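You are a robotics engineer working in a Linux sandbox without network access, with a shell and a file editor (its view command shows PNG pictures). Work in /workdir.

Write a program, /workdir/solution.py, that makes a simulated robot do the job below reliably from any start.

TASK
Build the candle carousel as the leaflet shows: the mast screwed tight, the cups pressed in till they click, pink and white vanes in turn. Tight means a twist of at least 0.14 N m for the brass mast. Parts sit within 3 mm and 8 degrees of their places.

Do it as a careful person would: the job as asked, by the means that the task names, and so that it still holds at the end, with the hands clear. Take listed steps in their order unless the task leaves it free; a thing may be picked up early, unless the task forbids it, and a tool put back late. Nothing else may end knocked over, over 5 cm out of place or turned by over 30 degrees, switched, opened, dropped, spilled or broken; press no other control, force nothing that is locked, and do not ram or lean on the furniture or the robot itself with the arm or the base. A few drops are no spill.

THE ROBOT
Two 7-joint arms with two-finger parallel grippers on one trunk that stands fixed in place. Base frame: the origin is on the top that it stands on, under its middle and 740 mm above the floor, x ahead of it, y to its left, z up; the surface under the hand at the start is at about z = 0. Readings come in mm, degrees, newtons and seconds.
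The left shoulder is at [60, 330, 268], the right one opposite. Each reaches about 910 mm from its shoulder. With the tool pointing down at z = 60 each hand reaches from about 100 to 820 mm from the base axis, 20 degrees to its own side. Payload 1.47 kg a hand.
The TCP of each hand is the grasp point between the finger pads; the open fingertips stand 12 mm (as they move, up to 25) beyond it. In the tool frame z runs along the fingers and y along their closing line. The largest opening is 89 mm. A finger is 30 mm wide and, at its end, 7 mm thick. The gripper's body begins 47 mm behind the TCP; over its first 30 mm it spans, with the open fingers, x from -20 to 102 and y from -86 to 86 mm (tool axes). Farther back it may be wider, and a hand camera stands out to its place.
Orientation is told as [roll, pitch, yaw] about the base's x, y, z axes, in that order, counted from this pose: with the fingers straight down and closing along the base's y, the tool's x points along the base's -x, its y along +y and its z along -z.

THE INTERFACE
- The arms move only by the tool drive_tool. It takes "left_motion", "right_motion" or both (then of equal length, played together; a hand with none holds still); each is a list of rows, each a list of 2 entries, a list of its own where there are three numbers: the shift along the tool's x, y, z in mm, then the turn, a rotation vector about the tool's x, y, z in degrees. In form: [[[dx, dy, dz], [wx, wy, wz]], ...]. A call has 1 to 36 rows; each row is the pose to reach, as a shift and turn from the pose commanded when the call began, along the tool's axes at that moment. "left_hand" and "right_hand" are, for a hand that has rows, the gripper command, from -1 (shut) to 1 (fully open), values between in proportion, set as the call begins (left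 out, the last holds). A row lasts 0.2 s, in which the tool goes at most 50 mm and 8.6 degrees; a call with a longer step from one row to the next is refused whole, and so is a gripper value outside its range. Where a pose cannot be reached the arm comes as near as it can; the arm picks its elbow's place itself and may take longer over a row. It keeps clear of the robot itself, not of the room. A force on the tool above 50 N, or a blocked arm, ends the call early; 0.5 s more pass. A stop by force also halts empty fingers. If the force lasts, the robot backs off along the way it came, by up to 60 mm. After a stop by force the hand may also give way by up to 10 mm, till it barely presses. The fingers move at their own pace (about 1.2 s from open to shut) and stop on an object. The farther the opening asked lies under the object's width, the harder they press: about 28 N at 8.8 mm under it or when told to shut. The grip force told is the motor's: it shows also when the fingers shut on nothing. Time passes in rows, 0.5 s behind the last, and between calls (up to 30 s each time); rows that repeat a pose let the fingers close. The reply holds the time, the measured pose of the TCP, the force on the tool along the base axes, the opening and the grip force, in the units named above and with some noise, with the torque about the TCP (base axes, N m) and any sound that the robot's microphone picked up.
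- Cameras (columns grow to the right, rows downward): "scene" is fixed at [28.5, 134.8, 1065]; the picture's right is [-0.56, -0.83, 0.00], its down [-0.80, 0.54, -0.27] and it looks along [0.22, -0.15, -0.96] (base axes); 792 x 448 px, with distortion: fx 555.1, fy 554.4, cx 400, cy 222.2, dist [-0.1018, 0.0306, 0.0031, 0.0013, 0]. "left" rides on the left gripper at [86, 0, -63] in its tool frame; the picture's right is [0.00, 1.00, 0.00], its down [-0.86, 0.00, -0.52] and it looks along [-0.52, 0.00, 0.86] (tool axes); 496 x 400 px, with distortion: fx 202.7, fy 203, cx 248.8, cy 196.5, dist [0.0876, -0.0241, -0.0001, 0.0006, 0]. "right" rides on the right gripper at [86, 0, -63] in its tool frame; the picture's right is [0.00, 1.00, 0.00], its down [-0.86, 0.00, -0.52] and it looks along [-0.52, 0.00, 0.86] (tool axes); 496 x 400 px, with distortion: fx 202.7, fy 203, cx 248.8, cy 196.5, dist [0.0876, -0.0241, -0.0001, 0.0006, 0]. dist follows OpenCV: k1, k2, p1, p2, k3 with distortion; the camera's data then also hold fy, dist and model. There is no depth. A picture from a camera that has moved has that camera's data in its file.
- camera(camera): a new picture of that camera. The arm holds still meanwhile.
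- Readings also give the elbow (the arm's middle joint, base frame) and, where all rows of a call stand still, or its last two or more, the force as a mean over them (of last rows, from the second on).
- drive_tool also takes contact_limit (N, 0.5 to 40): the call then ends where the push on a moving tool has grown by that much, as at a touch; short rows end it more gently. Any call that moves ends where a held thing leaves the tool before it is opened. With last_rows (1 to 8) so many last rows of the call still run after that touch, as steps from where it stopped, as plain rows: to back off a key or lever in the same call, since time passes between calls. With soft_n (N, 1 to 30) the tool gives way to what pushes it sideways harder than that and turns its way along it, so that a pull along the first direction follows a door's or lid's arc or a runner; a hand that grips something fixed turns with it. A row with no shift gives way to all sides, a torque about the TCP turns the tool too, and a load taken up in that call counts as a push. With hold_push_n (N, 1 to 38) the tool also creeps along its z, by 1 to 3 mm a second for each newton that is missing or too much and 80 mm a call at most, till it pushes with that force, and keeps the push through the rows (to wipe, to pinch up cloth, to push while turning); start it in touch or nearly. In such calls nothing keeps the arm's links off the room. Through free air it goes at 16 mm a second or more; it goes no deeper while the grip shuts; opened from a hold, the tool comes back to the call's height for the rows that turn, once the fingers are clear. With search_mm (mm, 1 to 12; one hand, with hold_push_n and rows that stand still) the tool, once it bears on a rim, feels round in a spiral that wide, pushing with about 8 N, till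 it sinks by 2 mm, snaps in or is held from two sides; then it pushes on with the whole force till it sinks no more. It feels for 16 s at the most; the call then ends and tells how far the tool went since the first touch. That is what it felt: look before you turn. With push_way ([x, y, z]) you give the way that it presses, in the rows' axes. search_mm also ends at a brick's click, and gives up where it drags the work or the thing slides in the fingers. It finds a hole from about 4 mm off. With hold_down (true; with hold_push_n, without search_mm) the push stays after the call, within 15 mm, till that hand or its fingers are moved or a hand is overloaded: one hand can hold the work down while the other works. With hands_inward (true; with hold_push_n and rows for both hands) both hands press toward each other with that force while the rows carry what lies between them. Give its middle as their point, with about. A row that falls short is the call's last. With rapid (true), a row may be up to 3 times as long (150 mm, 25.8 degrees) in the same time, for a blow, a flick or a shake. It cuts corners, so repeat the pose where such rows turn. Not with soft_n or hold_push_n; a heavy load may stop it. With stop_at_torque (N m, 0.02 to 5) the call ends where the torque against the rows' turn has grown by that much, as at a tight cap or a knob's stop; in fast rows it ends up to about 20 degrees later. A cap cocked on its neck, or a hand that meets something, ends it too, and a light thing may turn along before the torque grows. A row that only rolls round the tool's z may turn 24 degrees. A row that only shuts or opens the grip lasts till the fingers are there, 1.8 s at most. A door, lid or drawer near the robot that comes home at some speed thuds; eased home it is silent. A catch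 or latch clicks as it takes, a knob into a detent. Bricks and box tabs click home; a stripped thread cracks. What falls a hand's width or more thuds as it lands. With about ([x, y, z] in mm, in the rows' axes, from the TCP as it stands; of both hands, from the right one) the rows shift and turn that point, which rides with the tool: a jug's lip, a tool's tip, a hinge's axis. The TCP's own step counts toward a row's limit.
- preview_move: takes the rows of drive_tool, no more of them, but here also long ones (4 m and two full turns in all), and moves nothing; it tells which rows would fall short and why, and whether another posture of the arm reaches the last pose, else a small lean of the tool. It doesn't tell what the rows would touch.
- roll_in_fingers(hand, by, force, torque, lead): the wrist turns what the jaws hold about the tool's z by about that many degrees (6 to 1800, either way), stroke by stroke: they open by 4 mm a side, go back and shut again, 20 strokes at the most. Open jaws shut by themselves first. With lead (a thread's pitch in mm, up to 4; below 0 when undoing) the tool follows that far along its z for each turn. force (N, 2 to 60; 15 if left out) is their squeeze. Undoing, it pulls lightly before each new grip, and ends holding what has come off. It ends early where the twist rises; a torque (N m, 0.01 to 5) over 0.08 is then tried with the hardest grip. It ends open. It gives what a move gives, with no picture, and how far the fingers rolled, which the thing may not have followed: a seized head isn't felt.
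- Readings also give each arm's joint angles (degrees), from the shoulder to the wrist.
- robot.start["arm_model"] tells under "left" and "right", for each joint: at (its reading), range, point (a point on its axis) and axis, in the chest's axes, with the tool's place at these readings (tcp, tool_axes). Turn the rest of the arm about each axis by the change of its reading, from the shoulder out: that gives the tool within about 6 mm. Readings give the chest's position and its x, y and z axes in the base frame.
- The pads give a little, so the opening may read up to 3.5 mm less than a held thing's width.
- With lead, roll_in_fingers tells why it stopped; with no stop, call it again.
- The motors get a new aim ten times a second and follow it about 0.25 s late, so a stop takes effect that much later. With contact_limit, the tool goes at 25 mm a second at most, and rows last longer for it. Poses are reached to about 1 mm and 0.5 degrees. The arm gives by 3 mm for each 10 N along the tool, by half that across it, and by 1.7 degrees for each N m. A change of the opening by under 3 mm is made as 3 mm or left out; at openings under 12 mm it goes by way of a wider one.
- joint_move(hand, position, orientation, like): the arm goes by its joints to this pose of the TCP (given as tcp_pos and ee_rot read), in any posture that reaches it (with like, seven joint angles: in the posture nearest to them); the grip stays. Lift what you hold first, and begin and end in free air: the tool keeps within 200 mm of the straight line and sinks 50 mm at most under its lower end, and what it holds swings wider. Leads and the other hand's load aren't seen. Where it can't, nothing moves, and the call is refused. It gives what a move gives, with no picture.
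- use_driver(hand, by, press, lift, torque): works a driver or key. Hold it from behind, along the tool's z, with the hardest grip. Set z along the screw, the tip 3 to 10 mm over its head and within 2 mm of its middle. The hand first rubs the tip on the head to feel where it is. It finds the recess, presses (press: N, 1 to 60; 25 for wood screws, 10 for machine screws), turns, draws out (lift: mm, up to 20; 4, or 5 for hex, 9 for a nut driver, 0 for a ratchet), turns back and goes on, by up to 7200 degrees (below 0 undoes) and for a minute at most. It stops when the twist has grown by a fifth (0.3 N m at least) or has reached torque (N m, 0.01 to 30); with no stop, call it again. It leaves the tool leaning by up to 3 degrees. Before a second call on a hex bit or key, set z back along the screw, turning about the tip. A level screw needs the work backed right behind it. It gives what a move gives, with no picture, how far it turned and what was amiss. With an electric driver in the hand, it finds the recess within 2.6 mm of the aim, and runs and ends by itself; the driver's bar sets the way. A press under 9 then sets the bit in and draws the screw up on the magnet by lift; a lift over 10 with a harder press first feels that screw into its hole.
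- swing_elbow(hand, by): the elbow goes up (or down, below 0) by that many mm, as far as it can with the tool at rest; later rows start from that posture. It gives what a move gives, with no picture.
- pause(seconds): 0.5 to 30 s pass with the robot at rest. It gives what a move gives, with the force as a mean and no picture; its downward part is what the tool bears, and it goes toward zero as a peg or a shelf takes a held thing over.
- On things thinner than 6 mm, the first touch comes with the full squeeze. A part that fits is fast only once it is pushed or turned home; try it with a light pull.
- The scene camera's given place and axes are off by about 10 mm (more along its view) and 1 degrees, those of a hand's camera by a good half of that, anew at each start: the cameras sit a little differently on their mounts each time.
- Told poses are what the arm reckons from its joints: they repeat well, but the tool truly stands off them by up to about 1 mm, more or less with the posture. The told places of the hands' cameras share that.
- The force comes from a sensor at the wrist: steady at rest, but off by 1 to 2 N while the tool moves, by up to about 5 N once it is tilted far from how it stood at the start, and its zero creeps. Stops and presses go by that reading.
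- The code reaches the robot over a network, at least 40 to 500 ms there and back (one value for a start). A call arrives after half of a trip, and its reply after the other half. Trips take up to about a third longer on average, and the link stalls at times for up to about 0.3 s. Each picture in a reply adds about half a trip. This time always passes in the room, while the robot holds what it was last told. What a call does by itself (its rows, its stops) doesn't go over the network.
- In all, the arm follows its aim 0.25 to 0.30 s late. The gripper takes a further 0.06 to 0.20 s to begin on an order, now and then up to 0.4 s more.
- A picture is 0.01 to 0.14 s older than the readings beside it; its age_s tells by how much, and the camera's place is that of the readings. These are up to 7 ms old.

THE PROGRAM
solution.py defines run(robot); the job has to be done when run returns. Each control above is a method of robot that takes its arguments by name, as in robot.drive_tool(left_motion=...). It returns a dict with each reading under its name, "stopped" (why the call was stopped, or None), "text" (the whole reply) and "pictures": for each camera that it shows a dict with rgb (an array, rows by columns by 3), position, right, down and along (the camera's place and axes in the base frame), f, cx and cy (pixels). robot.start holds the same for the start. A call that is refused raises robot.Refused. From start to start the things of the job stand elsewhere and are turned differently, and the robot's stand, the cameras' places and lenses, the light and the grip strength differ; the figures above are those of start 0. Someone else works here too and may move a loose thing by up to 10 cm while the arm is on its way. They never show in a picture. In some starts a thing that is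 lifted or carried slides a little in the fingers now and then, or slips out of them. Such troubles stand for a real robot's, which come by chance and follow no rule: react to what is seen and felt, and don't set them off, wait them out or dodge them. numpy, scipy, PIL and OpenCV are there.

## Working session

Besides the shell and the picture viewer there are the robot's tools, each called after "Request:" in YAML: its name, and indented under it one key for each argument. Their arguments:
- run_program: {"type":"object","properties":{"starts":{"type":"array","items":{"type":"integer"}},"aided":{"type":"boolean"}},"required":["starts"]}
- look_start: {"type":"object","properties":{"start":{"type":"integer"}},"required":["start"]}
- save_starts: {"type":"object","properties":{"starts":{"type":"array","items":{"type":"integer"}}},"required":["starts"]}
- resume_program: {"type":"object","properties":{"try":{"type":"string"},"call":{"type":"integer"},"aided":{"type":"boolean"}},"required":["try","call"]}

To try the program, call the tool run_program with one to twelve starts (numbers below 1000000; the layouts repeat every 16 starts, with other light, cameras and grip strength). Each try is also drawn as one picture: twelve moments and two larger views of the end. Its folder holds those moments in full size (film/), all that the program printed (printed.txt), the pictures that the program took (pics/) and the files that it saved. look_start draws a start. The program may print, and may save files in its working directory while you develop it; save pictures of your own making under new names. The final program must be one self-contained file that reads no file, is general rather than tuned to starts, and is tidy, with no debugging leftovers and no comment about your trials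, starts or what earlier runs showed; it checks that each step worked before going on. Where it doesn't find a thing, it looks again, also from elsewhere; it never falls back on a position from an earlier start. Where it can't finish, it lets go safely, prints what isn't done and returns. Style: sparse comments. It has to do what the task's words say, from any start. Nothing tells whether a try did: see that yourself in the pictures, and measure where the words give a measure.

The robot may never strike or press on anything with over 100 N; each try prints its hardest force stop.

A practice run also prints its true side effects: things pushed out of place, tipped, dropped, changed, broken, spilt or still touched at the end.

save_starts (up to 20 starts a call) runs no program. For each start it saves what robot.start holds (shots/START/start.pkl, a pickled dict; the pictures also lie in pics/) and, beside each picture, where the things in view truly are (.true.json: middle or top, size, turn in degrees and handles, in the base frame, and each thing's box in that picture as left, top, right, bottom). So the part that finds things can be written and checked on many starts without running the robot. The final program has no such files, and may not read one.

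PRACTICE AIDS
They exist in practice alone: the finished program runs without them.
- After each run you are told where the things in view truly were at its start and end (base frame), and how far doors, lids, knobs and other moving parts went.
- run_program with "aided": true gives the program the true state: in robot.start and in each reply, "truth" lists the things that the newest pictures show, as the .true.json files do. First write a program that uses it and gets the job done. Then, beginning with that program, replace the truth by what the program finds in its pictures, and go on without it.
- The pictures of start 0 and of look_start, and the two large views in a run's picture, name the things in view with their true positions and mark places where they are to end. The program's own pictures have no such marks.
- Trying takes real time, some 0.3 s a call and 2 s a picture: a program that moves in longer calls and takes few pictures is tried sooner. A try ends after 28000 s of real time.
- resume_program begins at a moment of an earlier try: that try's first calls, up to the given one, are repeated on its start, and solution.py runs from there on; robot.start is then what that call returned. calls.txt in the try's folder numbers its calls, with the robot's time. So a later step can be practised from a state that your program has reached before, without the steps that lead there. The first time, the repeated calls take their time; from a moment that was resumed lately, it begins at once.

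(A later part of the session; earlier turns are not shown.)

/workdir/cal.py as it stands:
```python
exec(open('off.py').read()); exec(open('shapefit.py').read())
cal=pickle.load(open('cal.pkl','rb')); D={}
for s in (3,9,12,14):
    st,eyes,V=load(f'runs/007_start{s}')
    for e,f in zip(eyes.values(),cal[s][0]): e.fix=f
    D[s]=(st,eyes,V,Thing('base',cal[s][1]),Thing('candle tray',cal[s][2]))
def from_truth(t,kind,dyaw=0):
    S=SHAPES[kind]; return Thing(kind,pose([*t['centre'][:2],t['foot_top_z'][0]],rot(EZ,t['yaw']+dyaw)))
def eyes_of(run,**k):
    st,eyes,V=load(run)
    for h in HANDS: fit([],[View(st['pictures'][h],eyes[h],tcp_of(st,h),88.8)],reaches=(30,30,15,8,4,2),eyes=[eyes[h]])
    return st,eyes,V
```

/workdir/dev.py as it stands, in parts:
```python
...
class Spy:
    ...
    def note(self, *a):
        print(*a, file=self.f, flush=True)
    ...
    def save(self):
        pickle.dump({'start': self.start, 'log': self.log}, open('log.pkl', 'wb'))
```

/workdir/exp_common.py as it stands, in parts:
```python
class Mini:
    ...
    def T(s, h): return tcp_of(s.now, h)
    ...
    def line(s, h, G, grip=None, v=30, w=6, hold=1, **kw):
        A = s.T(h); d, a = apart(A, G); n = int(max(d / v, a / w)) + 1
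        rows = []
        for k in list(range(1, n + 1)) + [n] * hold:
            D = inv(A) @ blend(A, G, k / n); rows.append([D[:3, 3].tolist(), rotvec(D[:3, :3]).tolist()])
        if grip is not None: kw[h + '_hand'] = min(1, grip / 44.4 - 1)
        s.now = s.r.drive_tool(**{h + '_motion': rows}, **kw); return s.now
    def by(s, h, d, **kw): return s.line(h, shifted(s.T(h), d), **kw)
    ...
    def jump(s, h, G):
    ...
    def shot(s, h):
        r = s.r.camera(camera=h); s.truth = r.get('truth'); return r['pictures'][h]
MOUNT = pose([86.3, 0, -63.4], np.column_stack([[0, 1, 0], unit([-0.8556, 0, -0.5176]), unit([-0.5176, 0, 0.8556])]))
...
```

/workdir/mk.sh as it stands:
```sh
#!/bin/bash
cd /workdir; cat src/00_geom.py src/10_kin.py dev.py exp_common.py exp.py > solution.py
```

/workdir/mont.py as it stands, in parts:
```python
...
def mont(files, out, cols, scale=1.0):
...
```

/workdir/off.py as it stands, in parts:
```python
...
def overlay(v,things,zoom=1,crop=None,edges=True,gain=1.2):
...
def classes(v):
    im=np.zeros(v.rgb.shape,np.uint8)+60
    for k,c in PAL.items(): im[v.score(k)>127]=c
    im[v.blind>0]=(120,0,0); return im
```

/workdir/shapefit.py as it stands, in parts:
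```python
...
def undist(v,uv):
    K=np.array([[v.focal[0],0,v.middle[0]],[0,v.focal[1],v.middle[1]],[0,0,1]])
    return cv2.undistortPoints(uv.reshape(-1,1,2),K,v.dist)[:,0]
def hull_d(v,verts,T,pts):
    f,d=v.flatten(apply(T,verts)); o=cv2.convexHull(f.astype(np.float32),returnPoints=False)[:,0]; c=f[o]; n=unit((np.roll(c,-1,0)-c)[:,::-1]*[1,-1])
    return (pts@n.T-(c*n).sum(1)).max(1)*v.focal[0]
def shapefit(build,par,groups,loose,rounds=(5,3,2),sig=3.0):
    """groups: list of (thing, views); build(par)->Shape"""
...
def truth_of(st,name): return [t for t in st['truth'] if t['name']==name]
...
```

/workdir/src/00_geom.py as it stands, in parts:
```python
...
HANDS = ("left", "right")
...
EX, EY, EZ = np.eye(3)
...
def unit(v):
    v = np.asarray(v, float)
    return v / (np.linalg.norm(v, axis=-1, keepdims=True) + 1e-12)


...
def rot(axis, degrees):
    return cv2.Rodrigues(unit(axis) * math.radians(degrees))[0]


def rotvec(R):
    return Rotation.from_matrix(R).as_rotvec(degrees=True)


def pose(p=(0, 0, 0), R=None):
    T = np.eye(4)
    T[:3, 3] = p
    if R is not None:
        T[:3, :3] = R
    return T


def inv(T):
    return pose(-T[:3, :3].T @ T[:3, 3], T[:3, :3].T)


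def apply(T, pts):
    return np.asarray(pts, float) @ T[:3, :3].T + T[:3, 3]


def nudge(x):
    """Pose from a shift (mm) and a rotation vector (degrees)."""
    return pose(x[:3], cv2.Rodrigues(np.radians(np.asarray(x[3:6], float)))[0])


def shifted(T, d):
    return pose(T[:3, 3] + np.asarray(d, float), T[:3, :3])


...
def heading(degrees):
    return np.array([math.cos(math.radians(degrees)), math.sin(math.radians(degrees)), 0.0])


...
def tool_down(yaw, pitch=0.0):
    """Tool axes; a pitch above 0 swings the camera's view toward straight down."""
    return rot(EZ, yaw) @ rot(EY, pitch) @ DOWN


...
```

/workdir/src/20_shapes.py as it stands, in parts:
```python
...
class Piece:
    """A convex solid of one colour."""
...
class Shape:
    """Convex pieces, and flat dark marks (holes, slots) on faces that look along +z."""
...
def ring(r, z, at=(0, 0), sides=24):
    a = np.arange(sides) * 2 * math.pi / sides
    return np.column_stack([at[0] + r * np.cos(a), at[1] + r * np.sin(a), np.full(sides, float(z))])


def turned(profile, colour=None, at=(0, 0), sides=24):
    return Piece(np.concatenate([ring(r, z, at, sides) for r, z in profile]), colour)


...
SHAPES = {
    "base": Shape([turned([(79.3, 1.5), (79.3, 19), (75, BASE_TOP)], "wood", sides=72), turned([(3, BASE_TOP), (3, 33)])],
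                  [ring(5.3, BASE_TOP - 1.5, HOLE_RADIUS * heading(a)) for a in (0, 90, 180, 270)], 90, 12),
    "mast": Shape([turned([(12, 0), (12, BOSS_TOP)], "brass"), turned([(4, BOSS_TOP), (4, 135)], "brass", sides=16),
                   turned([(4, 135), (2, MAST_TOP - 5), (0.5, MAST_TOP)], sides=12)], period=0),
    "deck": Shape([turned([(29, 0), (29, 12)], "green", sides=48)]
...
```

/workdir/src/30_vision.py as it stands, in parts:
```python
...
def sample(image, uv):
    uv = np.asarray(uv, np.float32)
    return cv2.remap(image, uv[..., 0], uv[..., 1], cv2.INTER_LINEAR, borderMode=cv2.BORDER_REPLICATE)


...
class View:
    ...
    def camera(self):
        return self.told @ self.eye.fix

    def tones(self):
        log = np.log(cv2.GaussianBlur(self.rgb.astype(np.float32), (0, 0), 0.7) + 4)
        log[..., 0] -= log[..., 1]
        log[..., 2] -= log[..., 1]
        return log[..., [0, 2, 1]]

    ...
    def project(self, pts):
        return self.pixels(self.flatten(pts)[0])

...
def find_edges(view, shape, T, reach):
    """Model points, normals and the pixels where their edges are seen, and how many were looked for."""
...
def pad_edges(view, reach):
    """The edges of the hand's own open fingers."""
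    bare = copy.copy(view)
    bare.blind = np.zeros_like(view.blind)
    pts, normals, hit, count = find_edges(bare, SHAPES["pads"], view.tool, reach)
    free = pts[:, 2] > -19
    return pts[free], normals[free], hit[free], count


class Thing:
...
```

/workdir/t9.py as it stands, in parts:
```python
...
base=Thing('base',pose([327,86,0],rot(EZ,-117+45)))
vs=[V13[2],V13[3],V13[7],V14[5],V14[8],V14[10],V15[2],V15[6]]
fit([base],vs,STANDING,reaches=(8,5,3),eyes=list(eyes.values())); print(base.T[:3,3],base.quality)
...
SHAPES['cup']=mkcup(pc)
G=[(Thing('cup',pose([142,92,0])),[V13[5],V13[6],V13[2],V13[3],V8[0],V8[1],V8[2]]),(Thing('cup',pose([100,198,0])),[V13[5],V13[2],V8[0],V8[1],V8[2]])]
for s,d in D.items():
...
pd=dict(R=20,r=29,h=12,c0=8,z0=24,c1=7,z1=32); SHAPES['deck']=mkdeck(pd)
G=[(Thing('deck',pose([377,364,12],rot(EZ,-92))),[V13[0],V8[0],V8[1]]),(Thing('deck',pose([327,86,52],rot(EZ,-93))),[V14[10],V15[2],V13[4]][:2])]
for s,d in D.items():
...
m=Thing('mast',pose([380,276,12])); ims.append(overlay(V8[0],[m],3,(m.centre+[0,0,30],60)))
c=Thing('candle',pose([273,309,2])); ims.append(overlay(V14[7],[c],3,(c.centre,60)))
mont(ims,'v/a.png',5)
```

View /workdir/v/a.png

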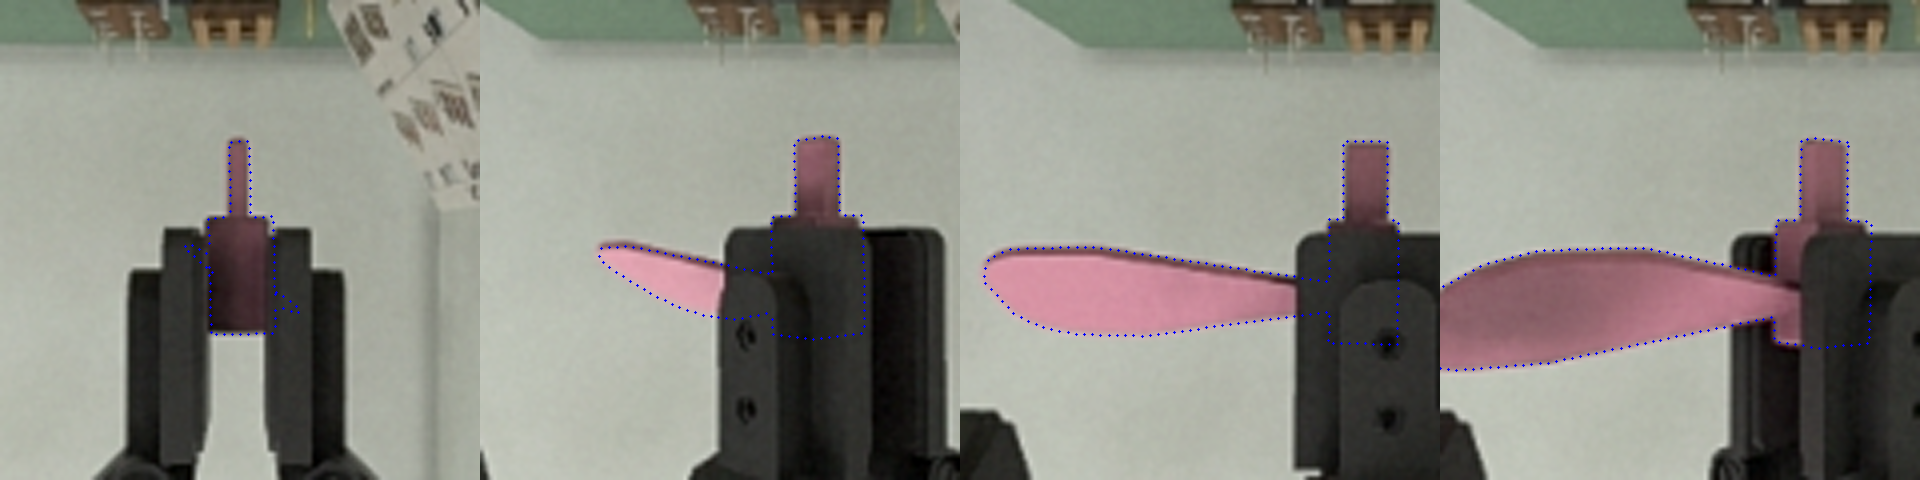

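```bash
cd /workdir && sed -i 's/V14\[5\],V14\[8\],V14\[10\]/V14[4],V14[7],V14[9]/; s/\[V14\[10\],V15/[V14[9],V15/; s/overlay(V14\[7\],\[c\]/overlay(V14[6],[c]/; s/V13\[5\],V13\[6\],V13\[2\]/V13[4],V13[5],V13[2]/; s/\[V13\[5\],V13\[2\],V8/[V13[4],V13[2],V8/' t9.py && python t9.py
```

```text
[326.56  87.06   0.  ] 0.7386488979493446
5 1692 med 0.438 {'f0': 10.5, 'fb': 12.0, 'fr': 14.2, 'f1': 9.76, 'r': 8.1, 'top': 24.47}
3 1584 med 0.363 {'f0': 10.5, 'fb': 12.0, 'fr': 14.33, 'f1': 10.2, 'r': 8.02, 'top': 24.73}
2 1576 med 0.33 {'f0': 10.5, 'fb': 12.0, 'fr': 14.39, 'f1': 10.34, 'r': 8.01, 'top': 24.87}
[np.float64(0.78), np.float64(0.69), np.float64(0.7), np.float64(0.81), np.float64(0.67), np.float64(0.64), np.float64(0.75), np.float64(0.73), np.float64(0.66), np.float64(0.74)]
5 1548 med 0.492 {'R': 19.02, 'r': 28.29, 'h': 10.18, 'c0': 6.07, 'z0': 20.36, 'c1': 6.23, 'z1': 31.94}
3 1419 med 0.463 {'R': 19.05, 'r': 28.39, 'h': 9.86, 'c0': 6.34, 'z0': 20.36, 'c1': 6.35, 'z1': 31.3}
2 1402 med 0.418 {'R': 19.06, 'r': 28.4, 'h': 10.01, 'c0': 6.66, 'z0': 20.88, 'c1': 6.29, 'z1': 31.42}
[np.float64(0.59), np.float64(0.61), np.float64(0.64), np.float64(0.62), np.float64(0.63), np.float64(0.65)]
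5 7317 med 0.382 {'r': 39.58, 'b': 23.81, 'ch': 1.97, 'sx': 4.8, 'sy': 2.82, 'sz': 40.8}
3 7363 med 0.373 {'r': 39.59, 'b': 23.76, 'ch': 1.97, 'sx': 4.79, 'sy': 2.82, 'sz': 40.78}
2 7315 med 0.359 {'r': 39.59, 'b': 23.71, 'ch': 1.99, 'sx': 4.79, 'sy': 2.83, 'sz': 40.77}
[np.float64(0.86), np.float64(0.78), np.float64(0.83), np.float64(0.79), np.float64(0.78), np.float64(0.84)]
```

View /workdir/v/a.png

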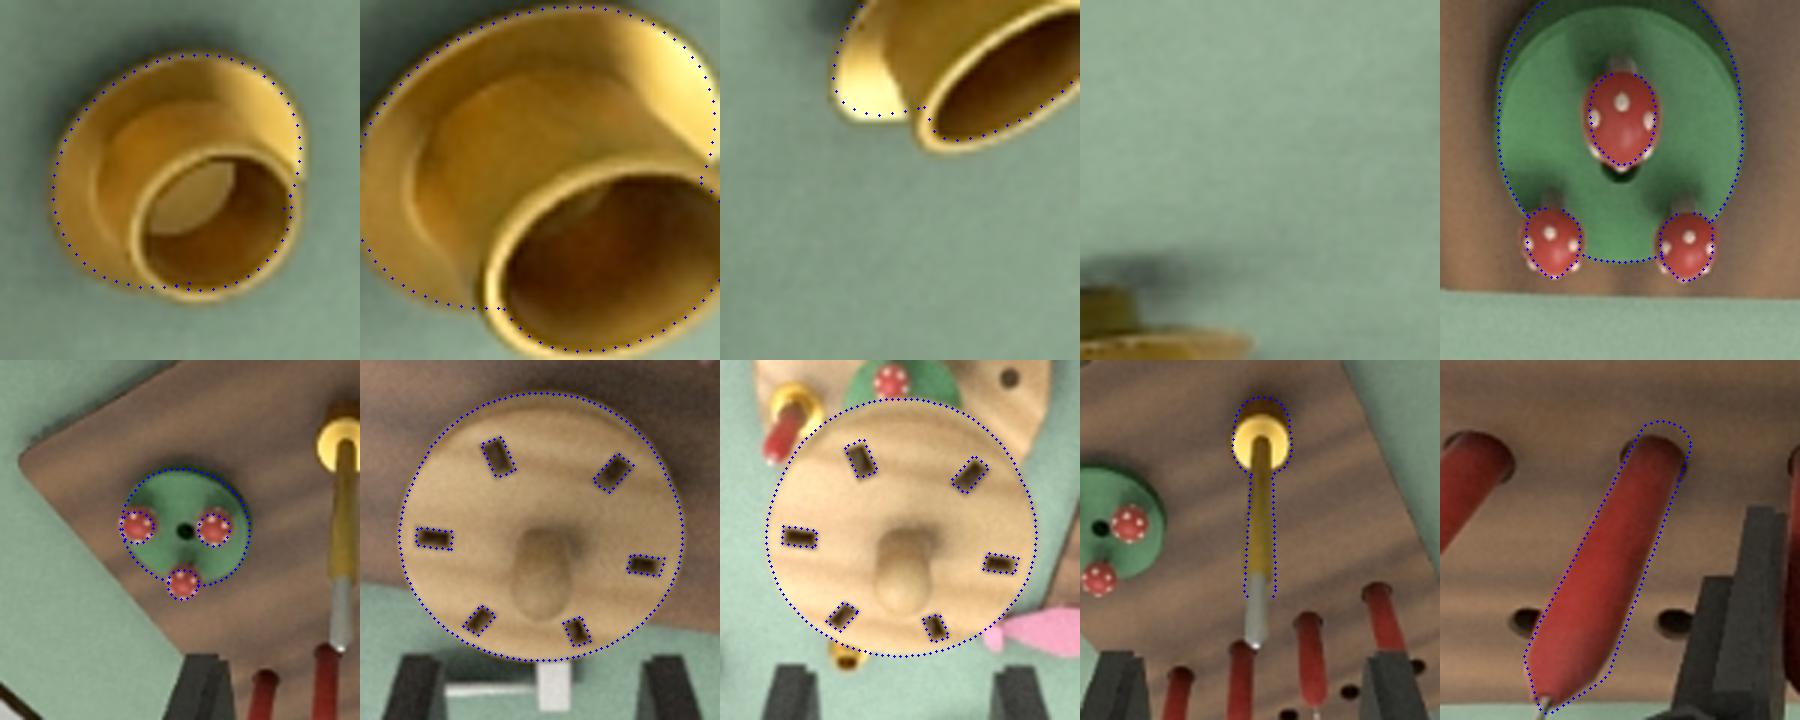

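```bash
cd /workdir && cat > exp.py <<'E'
def run(robot):
    m = Mini(robot); r = m.r
    B = np.array([t for t in robot.start['truth'] if 'base' in t['name']][0]['centre'], float)
    try:
        for h in HANDS: m.by(h, [0, 0, 380 - m.T(h)[2, 3]])
        for h, sg in (('right', -1), ('left', 1)): m.jump(h, pose([250, sg * 520, 380], tool_down(sg * 150)))
        for h, sg in (('right', -1), ('left', 1)):
            first = True
            for yaw, pitch, roll, d in ((70,25,0,260),(70,-10,0,200),(100,0,-25*sg,220),(130,30,0,170),(160,0,0,180),(180,25,0,250),(180,45,0,230),(220,10,25*sg,220),(250,-5,0,200),(270,30,0,200)):
                R = tool_down(sg * yaw, pitch) @ rot(EX, roll); C = R @ MOUNT[:3, :3]
                G = pose(B - d * unit(C[:, 2] - 0.3 * C[:, 1]) - R @ MOUNT[:3, 3], R)
                if first: m.jump(h, shifted(G, [0, 0, 150])); first = False
                m.line(h, G); m.shot(h)
            m.line(h, pose(B + [0, 0, 100], tool_down(sg * 180)), grip=17.8)
            for p, z in ((B + [-35, 0, 0], 22), (B + [-100, 0, 0], 0)):
                m.line(h, pose([p[0], p[1], 80], tool_down(sg * 180))); m.line(h, pose([p[0], p[1], z + 32], tool_down(sg * 180)))
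                m.by(h, [0, 0, -12], v=1, contact_limit=2); r.note('TOUCH', z, m.T(h)[2, 3] - 25, m.now[h + '_wrist_force']); m.by(h, [0, 0, 50])
            m.by(h, [0, 0, 280], grip=88.8); m.jump(h, pose([250, sg * 520, 380], tool_down(sg * 150)))
    finally:
        m.r.save()
E
./mk.sh
```

```text
(no output)
```

Request:
run_program:
  starts: [0,3]
  aided: true

```text
start 0: the program ran to its end; ended at 122 s after 68 calls; force stops 0; side effects: none; picture: runs/016_start0/film.png
truly, at the start (base frame, mm): carousel base middle [322.0, 78.0, 17.0], turned -104.0 degrees; toadstool deck middle [377.0, 364.0, 28.0], turned -92.0 degrees; red chime candle middle [276.0, 389.0, 39.0], turned -92.0 degrees; red chime candle middle [274.0, 349.0, 39.0], turned -92.0 degrees; red chime candle middle [273.0, 309.0, 39.0], turned -92.0 degrees; red chime candle middle [272.0, 269.0, 39.0], turned -92.0 degrees; rotor hub middle [229.0, -141.0, 46.0], turned -90.0 degrees; pink vane middle [429.0, -81.0, 31.0], turned -90.0 degrees; white vane middle [146.0, -131.0, 8.0], turned 101.0 degrees; pink vane middle [180.0, -35.0, 17.0], turned -72.0 degrees; white vane middle [263.0, -276.0, 15.0], turned -69.0 degrees; pink vane middle [317.0, -192.0, 24.0], turned 138.0 degrees; white vane middle [485.0, -201.0, 8.0], turned -138.0 degrees; brass mast middle [380.0, 276.0, 92.0], turned -92.0 degrees; brass candle cup middle [100.0, 198.0, 13.0], turned -85.0 degrees; brass candle cup middle [142.0, 436.0, 13.0], turned 97.0 degrees
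truly, at the end (base frame, mm): carousel base middle [322.0, 78.0, 17.0], turned -104.0 degrees; toadstool deck middle [377.0, 364.0, 28.0], turned -92.0 degrees; red chime candle middle [276.0, 389.0, 39.0], turned -92.0 degrees; red chime candle middle [274.0, 349.0, 39.0], turned -92.0 degrees; red chime candle middle [273.0, 309.0, 39.0], turned -92.0 degrees; red chime candle middle [272.0, 269.0, 39.0], turned -92.0 degrees; rotor hub middle [229.0, -141.0, 46.0], turned -90.0 degrees; pink vane middle [429.0, -81.0, 31.0], turned -90.0 degrees; white vane middle [146.0, -131.0, 8.0], turned 101.0 degrees; pink vane middle [180.0, -35.0, 17.0], turned -72.0 degrees; white vane middle [263.0, -276.0, 15.0], turned -69.0 degrees; pink vane middle [317.0, -192.0, 24.0], turned 138.0 degrees; white vane middle [485.0, -201.0, 8.0], turned -138.0 degrees; brass mast middle [380.0, 276.0, 92.0], turned -92.0 degrees; brass candle cup middle [100.0, 198.0, 13.0], turned -85.0 degrees; brass candle cup middle [142.0, 436.0, 13.0], turned 97.0 degrees

start 3: the program ran to its end; ended at 109 s after 68 calls; force stops 0; side effects: none; picture: runs/016_start3/film.png
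truly, at the start (base frame, mm): carousel base middle [413.0, 22.0, 17.0], turned -175.0 degrees; toadstool deck middle [436.0, 292.0, 28.0], turned -92.0 degrees; red chime candle middle [335.0, 317.0, 39.0], turned -92.0 degrees; red chime candle middle [334.0, 277.0, 39.0], turned -92.0 degrees; red chime candle middle [333.0, 237.0, 39.0], turned -92.0 degrees; red chime candle middle [331.0, 197.0, 39.0], turned -92.0 degrees; rotor hub middle [553.0, -287.0, 34.0], turned 104.0 degrees; pink vane middle [416.0, -275.0, 24.0], turned -169.0 degrees; white vane middle [598.0, -212.0, 8.0], turned -21.0 degrees; pink vane middle [244.0, -320.0, 16.0], turned -134.0 degrees; white vane middle [213.0, -95.0, 12.0], turned -144.0 degrees; pink vane middle [331.0, -201.0, 20.0], turned 52.0 degrees; white vane middle [333.0, -344.0, 8.0], turned -128.0 degrees; brass mast middle [440.0, 204.0, 92.0], turned -92.0 degrees; brass candle cup middle [291.0, 405.0, 13.0], turned 56.0 degrees; brass candle cup middle [225.0, -6.0, 13.0], turned -47.0 degrees
truly, at the end (base frame, mm): carousel base middle [413.0, 22.0, 17.0], turned -175.0 degrees; toadstool deck middle [436.0, 292.0, 28.0], turned -92.0 degrees; red chime candle middle [335.0, 317.0, 39.0], turned -92.0 degrees; red chime candle middle [334.0, 277.0, 39.0], turned -92.0 degrees; red chime candle middle [333.0, 237.0, 39.0], turned -92.0 degrees; red chime candle middle [331.0, 197.0, 39.0], turned -92.0 degrees; rotor hub middle [553.0, -287.0, 34.0], turned 104.0 degrees; pink vane middle [416.0, -275.0, 24.0], turned -169.0 degrees; white vane middle [598.0, -212.0, 8.0], turned -21.0 degrees; pink vane middle [244.0, -320.0, 16.0], turned -134.0 degrees; white vane middle [213.0, -95.0, 12.0],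 turned -144.0 degrees; pink vane middle [331.0, -201.0, 20.0], turned 52.0 degrees; white vane middle [333.0, -344.0, 8.0], turned -128.0 degrees; brass mast middle [440.0, 204.0, 92.0], turned -92.0 degrees; brass candle cup middle [291.0, 405.0, 13.0], turned 56.0 degrees; brass candle cup middle [225.0, -6.0, 13.0], turned -47.0 degrees
```

```bash
cd /workdir && grep -h TOUCH runs/016_start*/trace.txt; cat > t10.py <<'E'
exec(open('cal.py').read())
DD={}
for s in (0,3):
    st,eyes,V=eyes_of(f'runs/016_start{s}'); b=truth_of(st,'carousel base')[0]; base=from_truth(b,'base',45)
    fit([base],V,STANDING,reaches=(8,5,3),eyes=list(eyes.values())); DD[s]=(eyes,V,base)
for mode in ('z','zf','zp'):
  for s,(eyes,V,base) in DD.items():
   for h in HANDS:
    obs=[]; vs=[v for v in V if v.hand==h]
    for v in vs:
        p,n,hit,c=find_edges(v,base.shape,base.T,3); k=np.hypot(p[:,0],p[:,1])<70
        obs.append((v,False,p[k],n[k],hit[k]))
    if 'p' in mode:
        for v in vs[:3]: obs.append((v,True,*pad_edges(v,6)[:3]))
    keep=eyes[h].fix.copy(); f0=vs[0].focal.copy()
    def res(x):
        eyes[h].fix=keep@nudge(x[:6]); T=base.T@nudge([x[7],x[8],x[9],0,0,x[10]]); r=[]
        for v,pad,p,n,hit in obs:
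            v.focal=f0*(1+0.01*x[6]*('f' in mode)); r.append(((v.project(apply(v.tool if pad else T,p))-hit)*n).sum(1)+(0 if pad else x[11]))
        return np.concatenate(r+[x*1e-2])
    r=least_squares(res,np.zeros(12),loss='cauchy',f_scale=.7); print(mode,s,h,round(r.cost,1),np.median(abs(r.fun)).round(2),'cam',r.x[:6],'f',r.x[6].round(2),'holes z',(20.5+r.x[9]).round(2),base.T[:2,3]+base.T[:2,:2]@r.x[7:9]); res(np.zeros(12))
E
python t10.py
```

```text
TOUCH 22 22.5 [-0.6, -0.2, 1.0]
TOUCH 0 0.5 [-0.1, 0.1, 0.5]
TOUCH 22 22.0 [-0.5, 0.4, 0.3]
TOUCH 0 0.1999999999999993 [-0.4, 0.3, 0.0]
TOUCH 22 22.4 [-0.2, -0.3, 0.5]
TOUCH 0 0.5 [-0.1, -0.1, 0.6]
TOUCH 22 22.1 [-0.2, 0.3, 0.7]
TOUCH 0 0.3999999999999986 [0.2, -0.1, 0.5]
z 0 left 41.1 0.24 cam [ 0.6  -0.46 -2.33 -0.33 -0.18  0.08] f -0.0 holes z 21.98 [321.83  77.86]
z 0 right 30.6 0.19 cam [ 0.83  0.31 -2.21 -0.04 -0.1  -0.21] f -0.0 holes z 21.86 [322.54  77.32]
z 3 left 38.4 0.21 cam [ 0.26 -0.72 -2.36 -0.32 -0.    0.03] f 0.0 holes z 21.75 [413.04  21.69]
z 3 right 50.0 0.24 cam [ 0.09  0.12 -2.4  -0.15 -0.24  0.55] f -0.0 holes z 22.03 [412.91  22.54]
zf 0 left 40.9 0.24 cam [ 0.62 -0.22 -2.97 -0.25 -0.18  0.08] f 0.45 holes z 21.95 [321.83  77.86]
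zf 0 right 30.5 0.18 cam [ 0.83  0.2  -1.92 -0.07 -0.1  -0.21] f -0.21 holes z 21.88 [322.54  77.32]
zf 3 left 37.8 0.21 cam [ 0.31 -0.31 -3.59 -0.19 -0.04  0.1 ] f 0.81 holes z 21.7 [413.03  21.69]
zf 3 right 49.8 0.25 cam [ 0.09  0.32 -2.95 -0.09 -0.24  0.54] f 0.42 holes z 22.0 [412.91  22.54]
zp 0 left 150.7 0.4 cam [ 0.01 -0.01 -0.22 -0.03 -0.12  0.31] f -0.0 holes z 21.35 [321.83  77.94]
zp 0 right 155.0 0.4 cam [ 0.54 -0.39 -0.29 -0.04 -0.1   0.08] f 0.0 holes z 21.04 [322.6   77.27]
zp 3 left 188.5 0.43 cam [ 0.69  0.46 -0.05  0.17 -0.05 -0.22] f 0.0 holes z 21.15 [413.01  21.8 ]
zp 3 right 156.8 0.37 cam [-0.08  0.36 -0.27  0.14  0.04 -0.08] f -0.0 holes z 21.25 [412.89  22.44]
```

```bash
cd /workdir && sed -i 's/ring(5.3, BASE_TOP - 1.5,/ring(5.3, BASE_TOP,/' src/20_shapes.py && cat > t11.py <<'E'
exec(open('cal.py').read())
def mkbase(p):
    return Shape([turned([(p['r']-p['bw'],p['b']),(p['r'], p['b']+2), (p['r'], 22 - p['ch']), (p['r']-p['cw'], 22)], "wood", sides=72), turned([(3, 22), (3, 33)])],
                  [ring(p['hr'], 22, 58 * heading(a)) for a in (0, 90, 180, 270)], 90, 12)
pb=dict(r=79.5,ch=2,cw=2,hr=5.3,b=0.5,bw=1); SHAPES['base']=mkbase(pb)
DD={}
for s in (0,3):
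    st,eyes,V=eyes_of(f'runs/016_start{s}'); b=truth_of(st,'carousel base')[0]; base=from_truth(b,'base',45)
    for v in V: v.gap=0
    DD[s]=(eyes,V,base)
for it in range(3):
    for eyes,V,base in DD.values(): fit([base],V,STANDING,reaches=(6,4,3,3),eyes=list(eyes.values()))
    pb=shapefit(mkbase,pb,[(d[2],d[1]) for d in DD.values()],STANDING,rounds=(3,))
vs=[v for d in DD.values() for v in d[1][::2]]
def mkpads(p):
    near=[(p['xn'],y,z) for y in (p['yi'],p['yo']) for z in (-40,p['tip']-p['cut'])]+[(p['xn']-p['cut'],y,p['tip']) for y in (p['yi'],p['yo'])]
    far=[(-p['xf'],y,z) for y in (p['yi'],p['yo']) for z in (-40,p['tf']-p['cut'])]+[(-p['xf']+p['cut'],y,p['tf']) for y in (p['yi'],p['yo'])]
    return Shape([Piece(np.array(near+far)*[1,s,1],'black') for s in (-1,1)])
pp=dict(xn=15,xf=15,yi=44.3,yo=51.6,tip=12,tf=12,cut=1.3); names=list(pp); x0=np.array(list(pp.values()))
for reach in (6,4,3):
    SHAPES['pads']=mkpads(pp); obs=[]
    for v in vs:
        p,n,hit,c=pad_edges(v,reach); obs.append((v,undist(v,hit),p[:,1]>0))
    def res(x):
        S=mkpads(dict(zip(names,x))); return np.concatenate([np.where(side,hull_d(v,S.pieces[1].vertices,v.tool,f),hull_d(v,S.pieces[0].vertices,v.tool,f)) for v,f,side in obs]+[(x-x0)*.5])
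    r=least_squares(res,list(pp.values()),loss='cauchy',f_scale=.7); pp=dict(zip(names,r.x.round(2).tolist())); print(pp,np.median(abs(r.fun)).round(2))
SHAPES['pads']=mkpads(pp); ims=[]
for eyes,V,base in DD.values():
    for h in HANDS:
        v=[v for v in V if v.hand==h][4]; ims.append(overlay(v,[Thing('pads',v.tool)],4,(apply(v.tool,[0,48,0]),50),gain=2))
        e=eyes[h]; keep=e.fix; e.fix=np.eye(4); v.gap=88.8; fit([],[v],reaches=(30,30,15,8,4,2),eyes=[e]); d=inv(keep)@e.fix; print(d[:3,3],rotvec(d[:3,:3])); e.fix=keep
mont(ims,'v/a.png',4)
E
python t11.py
```

```text
3 12434 med 0.298 {'r': 79.68, 'ch': 2.46, 'cw': 1.71, 'hr': 5.52, 'b': 7.72, 'bw': 1.0}
3 12538 med 0.3 {'r': 79.73, 'ch': 2.54, 'cw': 1.71, 'hr': 5.53, 'b': 9.07, 'bw': 1.0}
3 12538 med 0.298 {'r': 79.74, 'ch': 2.55, 'cw': 1.71, 'hr': 5.53, 'b': 9.08, 'bw': 1.0}
{'xn': 22.87, 'xf': 12.61, 'yi': 42.85, 'yo': 46.2, 'tip': 7.59, 'tf': 8.73, 'cut': 5.59} 1.43
{'xn': 23.29, 'xf': 12.68, 'yi': 42.81, 'yo': 45.81, 'tip': 7.73, 'tf': 8.6, 'cut': 6.08} 1.34
{'xn': 22.8, 'xf': 14.52, 'yi': 43.41, 'yo': 46.25, 'tip': 8.7, 'tf': 9.57, 'cut': 6.58} 1.15
[ 0.15  1.31 -0.58] [ 0.95 -0.27  0.69]
[-0.25  0.7  -0.05] [ 0.39 -0.2   0.14]
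[-0.02  1.74  0.02] [ 0.72  0.06 -0.12]
[ 0.5   1.03 -1.37] [ 0.91  0.08 -0.01]
```

View /workdir/v/a.png

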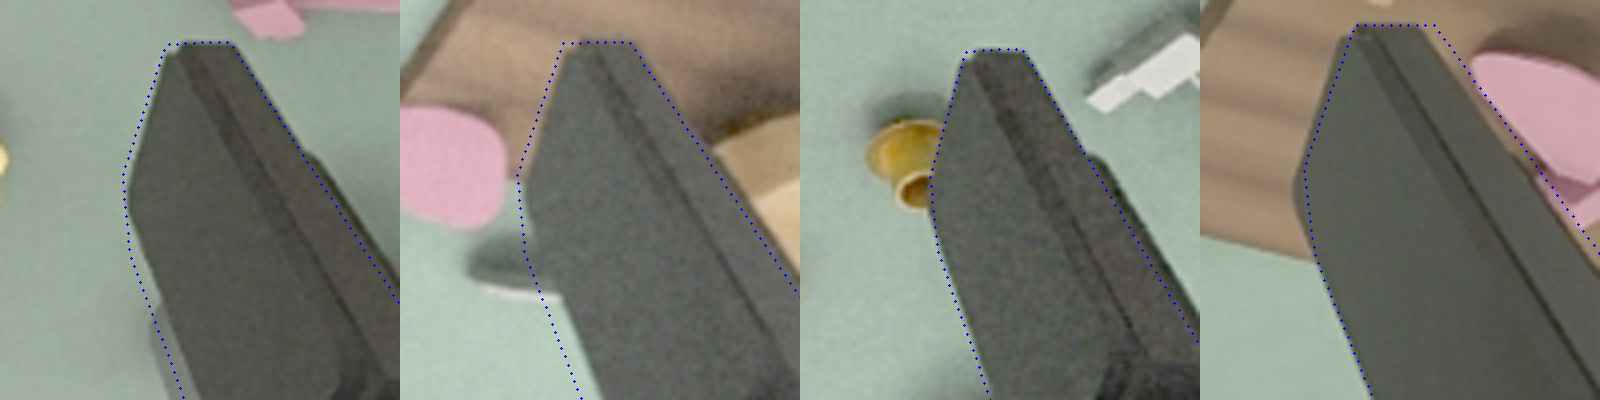

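```bash
cd /workdir && cat > t12.py <<'E'
exec(open('cal.py').read())
ims=[]
for s in (0,3):
    st,eyes,V=eyes_of(f'runs/016_start{s}'); b=truth_of(st,'carousel base')[0]; base=from_truth(b,'base',45)
    for k in (1,18):
        v=V[k]; d=unit((v.camera[:3,3]-base.centre)*[1,1,0]); P=base.T[:3,3]+80*d
        c=np.round(v.project(P)).astype(int); sl=np.s_[max(c[1]-25,0):c[1]+45,c[0]-50:c[0]+50]
        ims+=[cv2.resize((255*(v.rgb[sl][...,::-1]/255.)**.7).astype(np.uint8),None,fx=4,fy=4),cv2.resize(classes(v)[sl],None,fx=4,fy=4,interpolation=0)]
        zs=np.array([-8,-5,-3,-1.5,0,1.5,3,6,10,15,20]); uv=v.project(P+zs[:,None]*EZ); t=cv2.blur(v.tones()-v.cast.astype(np.float32),(5,1))
        print(sample(t,uv[None])[0].T)
mont(ims,'v/a.png',4)
E
python t12.py
```

```text
[[ 0.19  0.19  0.19  0.18  0.18  0.18  0.18  0.18  0.18  0.17  0.16]
 [-0.06 -0.06 -0.06 -0.06 -0.06 -0.06 -0.06 -0.06 -0.05 -0.05 -0.04]
 [-0.1  -0.1  -0.1  -0.1  -0.1  -0.1  -0.1  -0.11 -0.11 -0.11 -0.12]]
[[ 0.41  0.41  0.41  0.42  0.42  0.42  0.42  0.42  0.41  0.38  0.32]
 [-0.22 -0.23 -0.24 -0.25 -0.26 -0.26 -0.26 -0.26 -0.26 -0.23 -0.18]
 [-0.03 -0.04 -0.06 -0.07 -0.08 -0.09 -0.09 -0.1  -0.1  -0.12 -0.19]]
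[[ 0.45  0.45  0.45  0.45  0.45  0.45  0.45  0.45  0.45  0.45  0.45]
 [-0.3  -0.3  -0.3  -0.3  -0.3  -0.3  -0.3  -0.3  -0.3  -0.3  -0.3 ]
 [-0.02 -0.02 -0.02 -0.02 -0.02 -0.02 -0.02 -0.02 -0.02 -0.02 -0.02]]
[[ 0.41  0.42  0.43  0.43  0.43  0.44  0.44  0.45  0.45  0.43  0.38]
 [-0.25 -0.26 -0.27 -0.28 -0.29 -0.3  -0.3  -0.3  -0.3  -0.28 -0.23]
 [ 0.01 -0.02 -0.05 -0.06 -0.08 -0.1  -0.11 -0.13 -0.15 -0.17 -0.18]]
```

View /workdir/v/a.png

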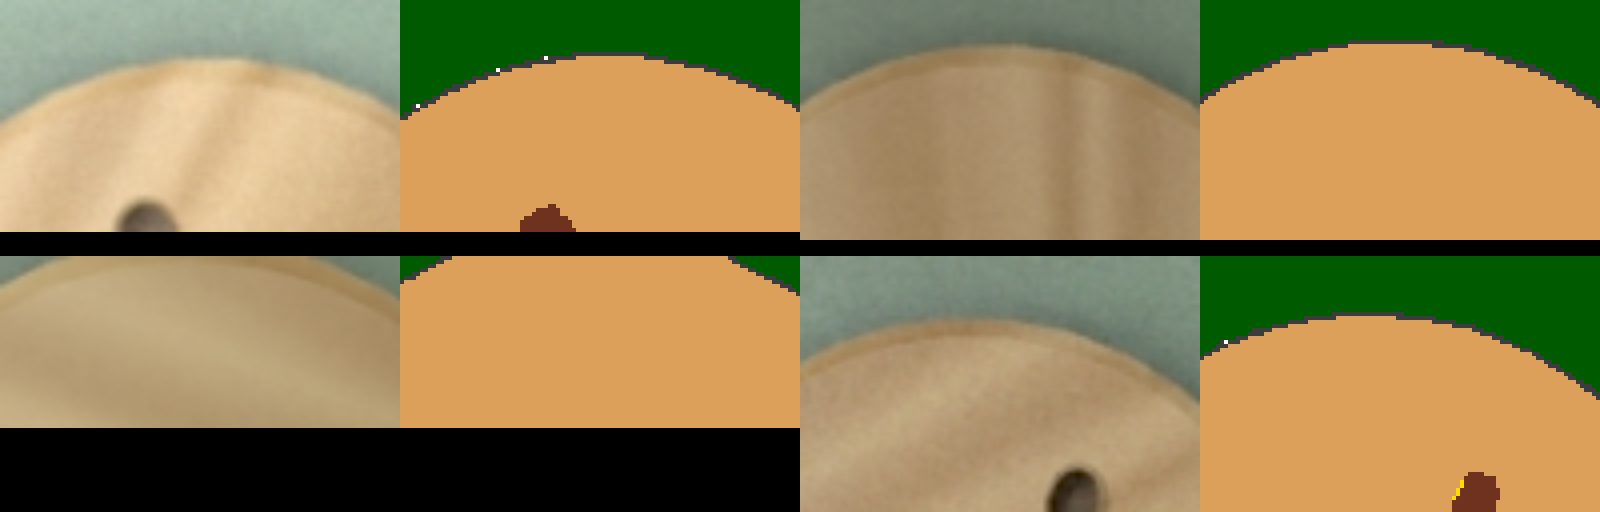

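```bash
cd /workdir && cat > t13.py <<'E'
exec(open('cal.py').read())
def mkpads(p):
    near=[(p['xn'],y,z) for y in (p['yi'],p['yo']) for z in (-40,p['tip']-p['cut'])]+[(p['xn']-p['cut'],y,p['tip']) for y in (p['yi'],p['yo'])]
    far=[(-p['xf'],y,z) for y in (p['yi'],p['yo']) for z in (-40,p['tf']-p['cut'])]+[(-p['xf']+p['cut'],y,p['tf']) for y in (p['yi'],p['yo'])]
    return [np.array(near+far)*[1,s,1] for s in (-1,1)]
pp=dict(xn=15,xf=15,yi=44.3,yo=51.6,tip=12,tf=12,cut=1.3); names=list(pp); x0=np.array(list(pp.values()))
C=[]
for s in (0,3):
    st,eyes,V=eyes_of(f'runs/016_start{s}'); b=truth_of(st,'carousel base')[0]; base=from_truth(b,'base',45)
    fit([base],V,STANDING,reaches=(8,5,3),eyes=list(eyes.values()))
    for h in HANDS:
        vs=[v for v in V if v.hand==h]; ho=[]
        for v in vs:
            p,n,hit,c=find_edges(v,base.shape,base.T,3); k=np.hypot(p[:,0],p[:,1])<70; ho.append((v,p[k],n[k],hit[k]))
        po=[]
        for v in vs[::3]:
            p,n,hit,c=pad_edges(v,4); po.append((v,undist(v,hit),p[:,1]>0))
        C.append((eyes[h],eyes[h].fix.copy(),base.T,ho,po))
def res(x):
    P=mkpads(dict(zip(names,x[:7]))); r=[(x[:7]-x0)*1.0]
    for i,(e,keep,T,ho,po) in enumerate(C):
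        y=x[7+10*i:17+10*i]; e.fix=keep@nudge(y[:6]); T=T@nudge([y[6],y[7],-0.0,0,0,y[8]])
        r+=[((v.project(apply(T,p))-hit)*n).sum(1)+y[9] for v,p,n,hit in ho]
        r+=[np.where(side,hull_d(v,P[1],v.tool,f),hull_d(v,P[0],v.tool,f)) for v,f,side in po]
    return np.concatenate(r)
r=least_squares(res,np.r_[x0,np.zeros(40)],loss='cauchy',f_scale=.7,max_nfev=25); pp=dict(zip(names,r.x[:7].round(2).tolist())); print(pp,np.median(abs(r.fun)).round(2),r.cost); print(r.x[7:].reshape(4,10))
res(r.x); SHAPES['pads']=Shape([Piece(v,'black') for v in mkpads(pp)]); ims=[]
for e,keep,T,ho,po in C:
    v=po[1][0]; ims.append(overlay(v,[Thing('pads',v.tool)],4,(apply(v.tool,[0,48,0]),50),gain=2))
    keep=e.fix; e.fix=np.eye(4); fit([],[v],reaches=(30,30,15,8,4,2),eyes=[e]); d=inv(keep)@e.fix; print(d[:3,3],rotvec(d[:3,:3])); e.fix=keep
mont(ims,'v/a.png',4)
E
python t13.py
```

```text
{'xn': 5.28, 'xf': 28.31, 'yi': 50.78, 'yo': 60.02, 'tip': 20.44, 'tf': 20.6, 'cut': 0.0} 0.37 717.1403259164875
[[ 0.54  0.13 -2.29 -0.18 -0.17  0.11 -0.51 -0.27 -0.16  0.25]
 [ 0.82  0.18 -2.23 -0.08 -0.26  0.26  0.3   0.1  -0.38  0.14]
 [ 0.53 -0.18 -2.88 -0.23  0.   -0.17  0.42  0.25  0.21  0.27]
 [-0.1   0.72 -1.38  0.13  0.05 -0.11 -0.14 -0.36  0.04  0.28]]
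[-0.32  2.82 -1.26] [1.42 0.03 0.03]
[ 0.23  1.81 -1.08] [ 0.97 -0.07 -0.03]
[ 0.98  2.54 -1.28] [ 1.07 -0.29  0.24]
[-1.06  1.04 -0.73] [ 0.52  0.38 -0.08]
```

View /workdir/v/a.png

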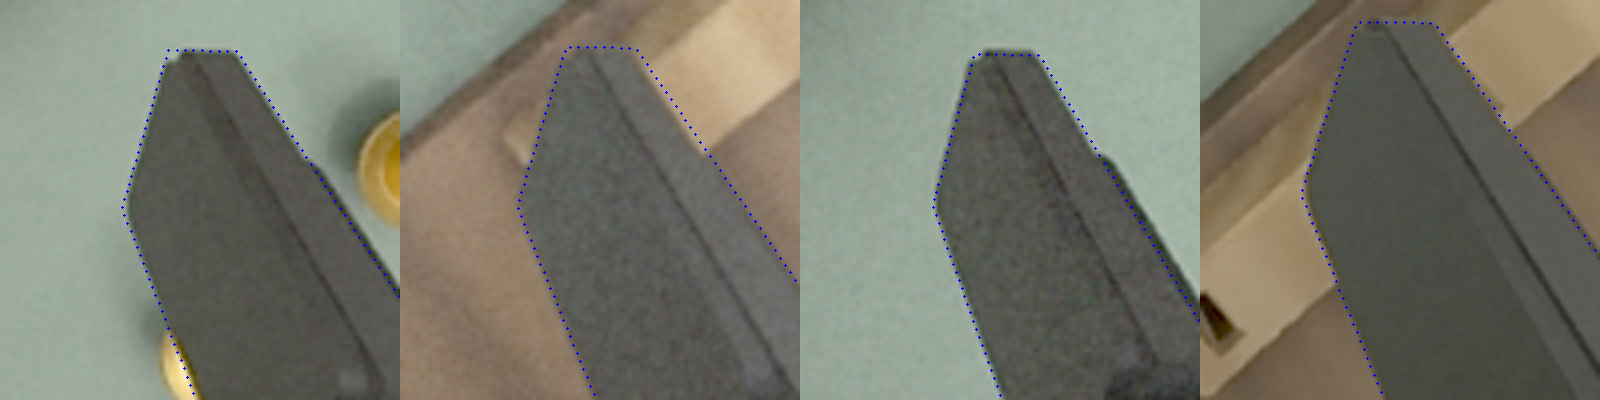

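```bash
cd /workdir && sed -i 's/    free = pts\[:, 2\] > -19/    free = pts[:, 2] > np.where(pts[:, 0] > 0, -2, -19)/' src/30_vision.py && sed -i 's/r=\[(x\[:7\]-x0)\*1.0\]/r=[(x[:7]-x0)*[300,1,1,1,1,1,3]]/; s/,loss=.cauchy.,f_scale=.7,max_nfev=25/,loss="soft_l1",f_scale=.5,max_nfev=25/' t13.py && python t13.py
```

```text
{'xn': 15.0, 'xf': 18.29, 'yi': 46.37, 'yo': 52.36, 'tip': 12.91, 'tf': 13.52, 'cut': 2.53} 0.33 597.4507072594781
[[ 0.48  0.18 -2.12 -0.16 -0.17  0.15 -0.51 -0.26 -0.22  0.26]
 [ 0.54 -0.05 -2.2  -0.14 -0.15  0.19  0.3   0.09 -0.27  0.13]
 [ 0.3  -0.01 -2.46 -0.16  0.02 -0.05  0.38  0.24  0.13  0.27]
 [-0.09  0.35 -2.   -0.05  0.   -0.03 -0.17 -0.4  -0.05  0.28]]
[ 0.17  0.83 -0.34] [ 0.46 -0.2   0.04]
[ 0.55  0.26 -0.38] [ 0.2  -0.17  0.03]
[ 0.08  0.84 -0.39] [ 0.25 -0.04  0.05]
[-0.06  0.53 -0.51] [ 0.18 -0.09 -0.03]
```

View /workdir/v/a.png

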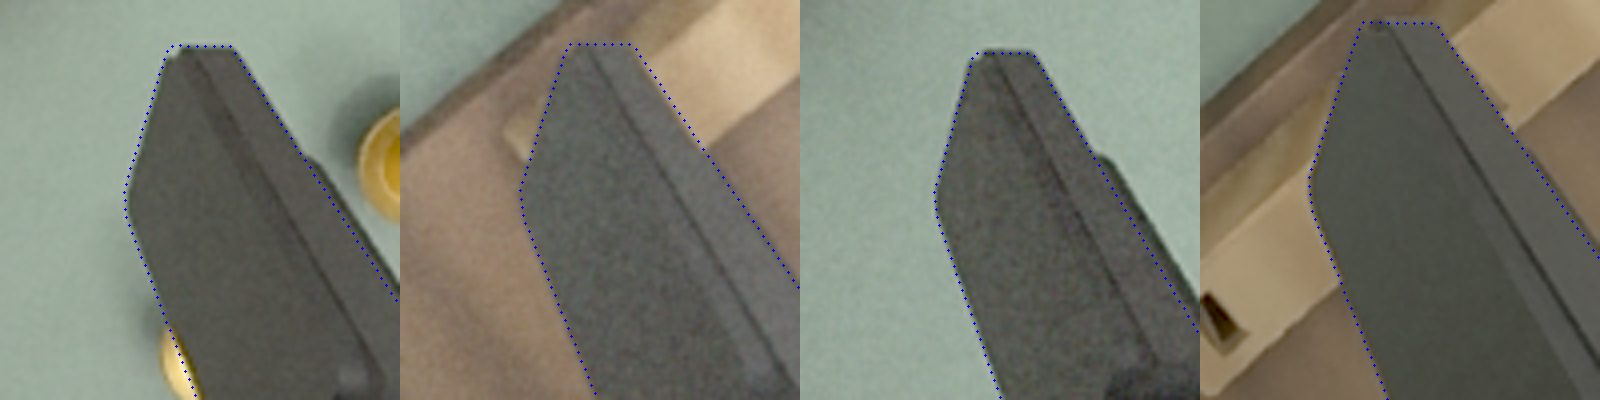

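```bash
cd /workdir && python - <<'E'
s=open('t13.py').read()
a=s.index('def mkpads'); b=s.index('names=list(pp)')
s=s[:a]+'''def mkpads(p):
    def face(x,y,t): return [(a*u,y,z) for a in (-1,1) for u,z in ((x,-40),(x,t-p['cut']),(x-p['cut'],t))]
    v=face(p['xi'],p['yi'],p['ti'])+face(15,p['y0'],p['tb'])+face(15,p['y1'],p['tb'])
    return [np.array(v)*[1,s,1] for s in (-1,1)]
pp=dict(yi=44.4,xi=14,ti=10.5,y0=46.5,y1=52,tb=12.5,cut=2); '''+s[b:]
open('t13.py','w').write(s)
E
python t13.py
```

```text
{'yi': 44.4, 'xi': 14.12, 'ti': 10.2, 'y0': 47.81, 'y1': 52.26, 'tb': 12.33, 'cut': 1.95} 0.33 578.6610153307555
[[ 0.39  0.36 -1.99 -0.1  -0.15  0.16 -0.52 -0.26 -0.22  0.26]
 [ 0.51  0.16 -2.04 -0.07 -0.14  0.17  0.3   0.09 -0.25  0.13]
 [ 0.12  0.27 -2.25 -0.07  0.05 -0.03  0.37  0.23  0.12  0.27]
 [-0.26  0.47 -2.1  -0.03  0.05 -0.04 -0.17 -0.41 -0.02  0.28]]
[ 0.34  0.52 -0.13] [ 0.31 -0.29  0.04]
[ 0.55  0.17 -0.3 ] [ 0.14 -0.16  0.07]
[ 0.35  0.61 -0.13] [ 0.16 -0.16  0.07]
[ 0.58  0.31 -0.31] [ 0.01 -0.35  0.11]
```

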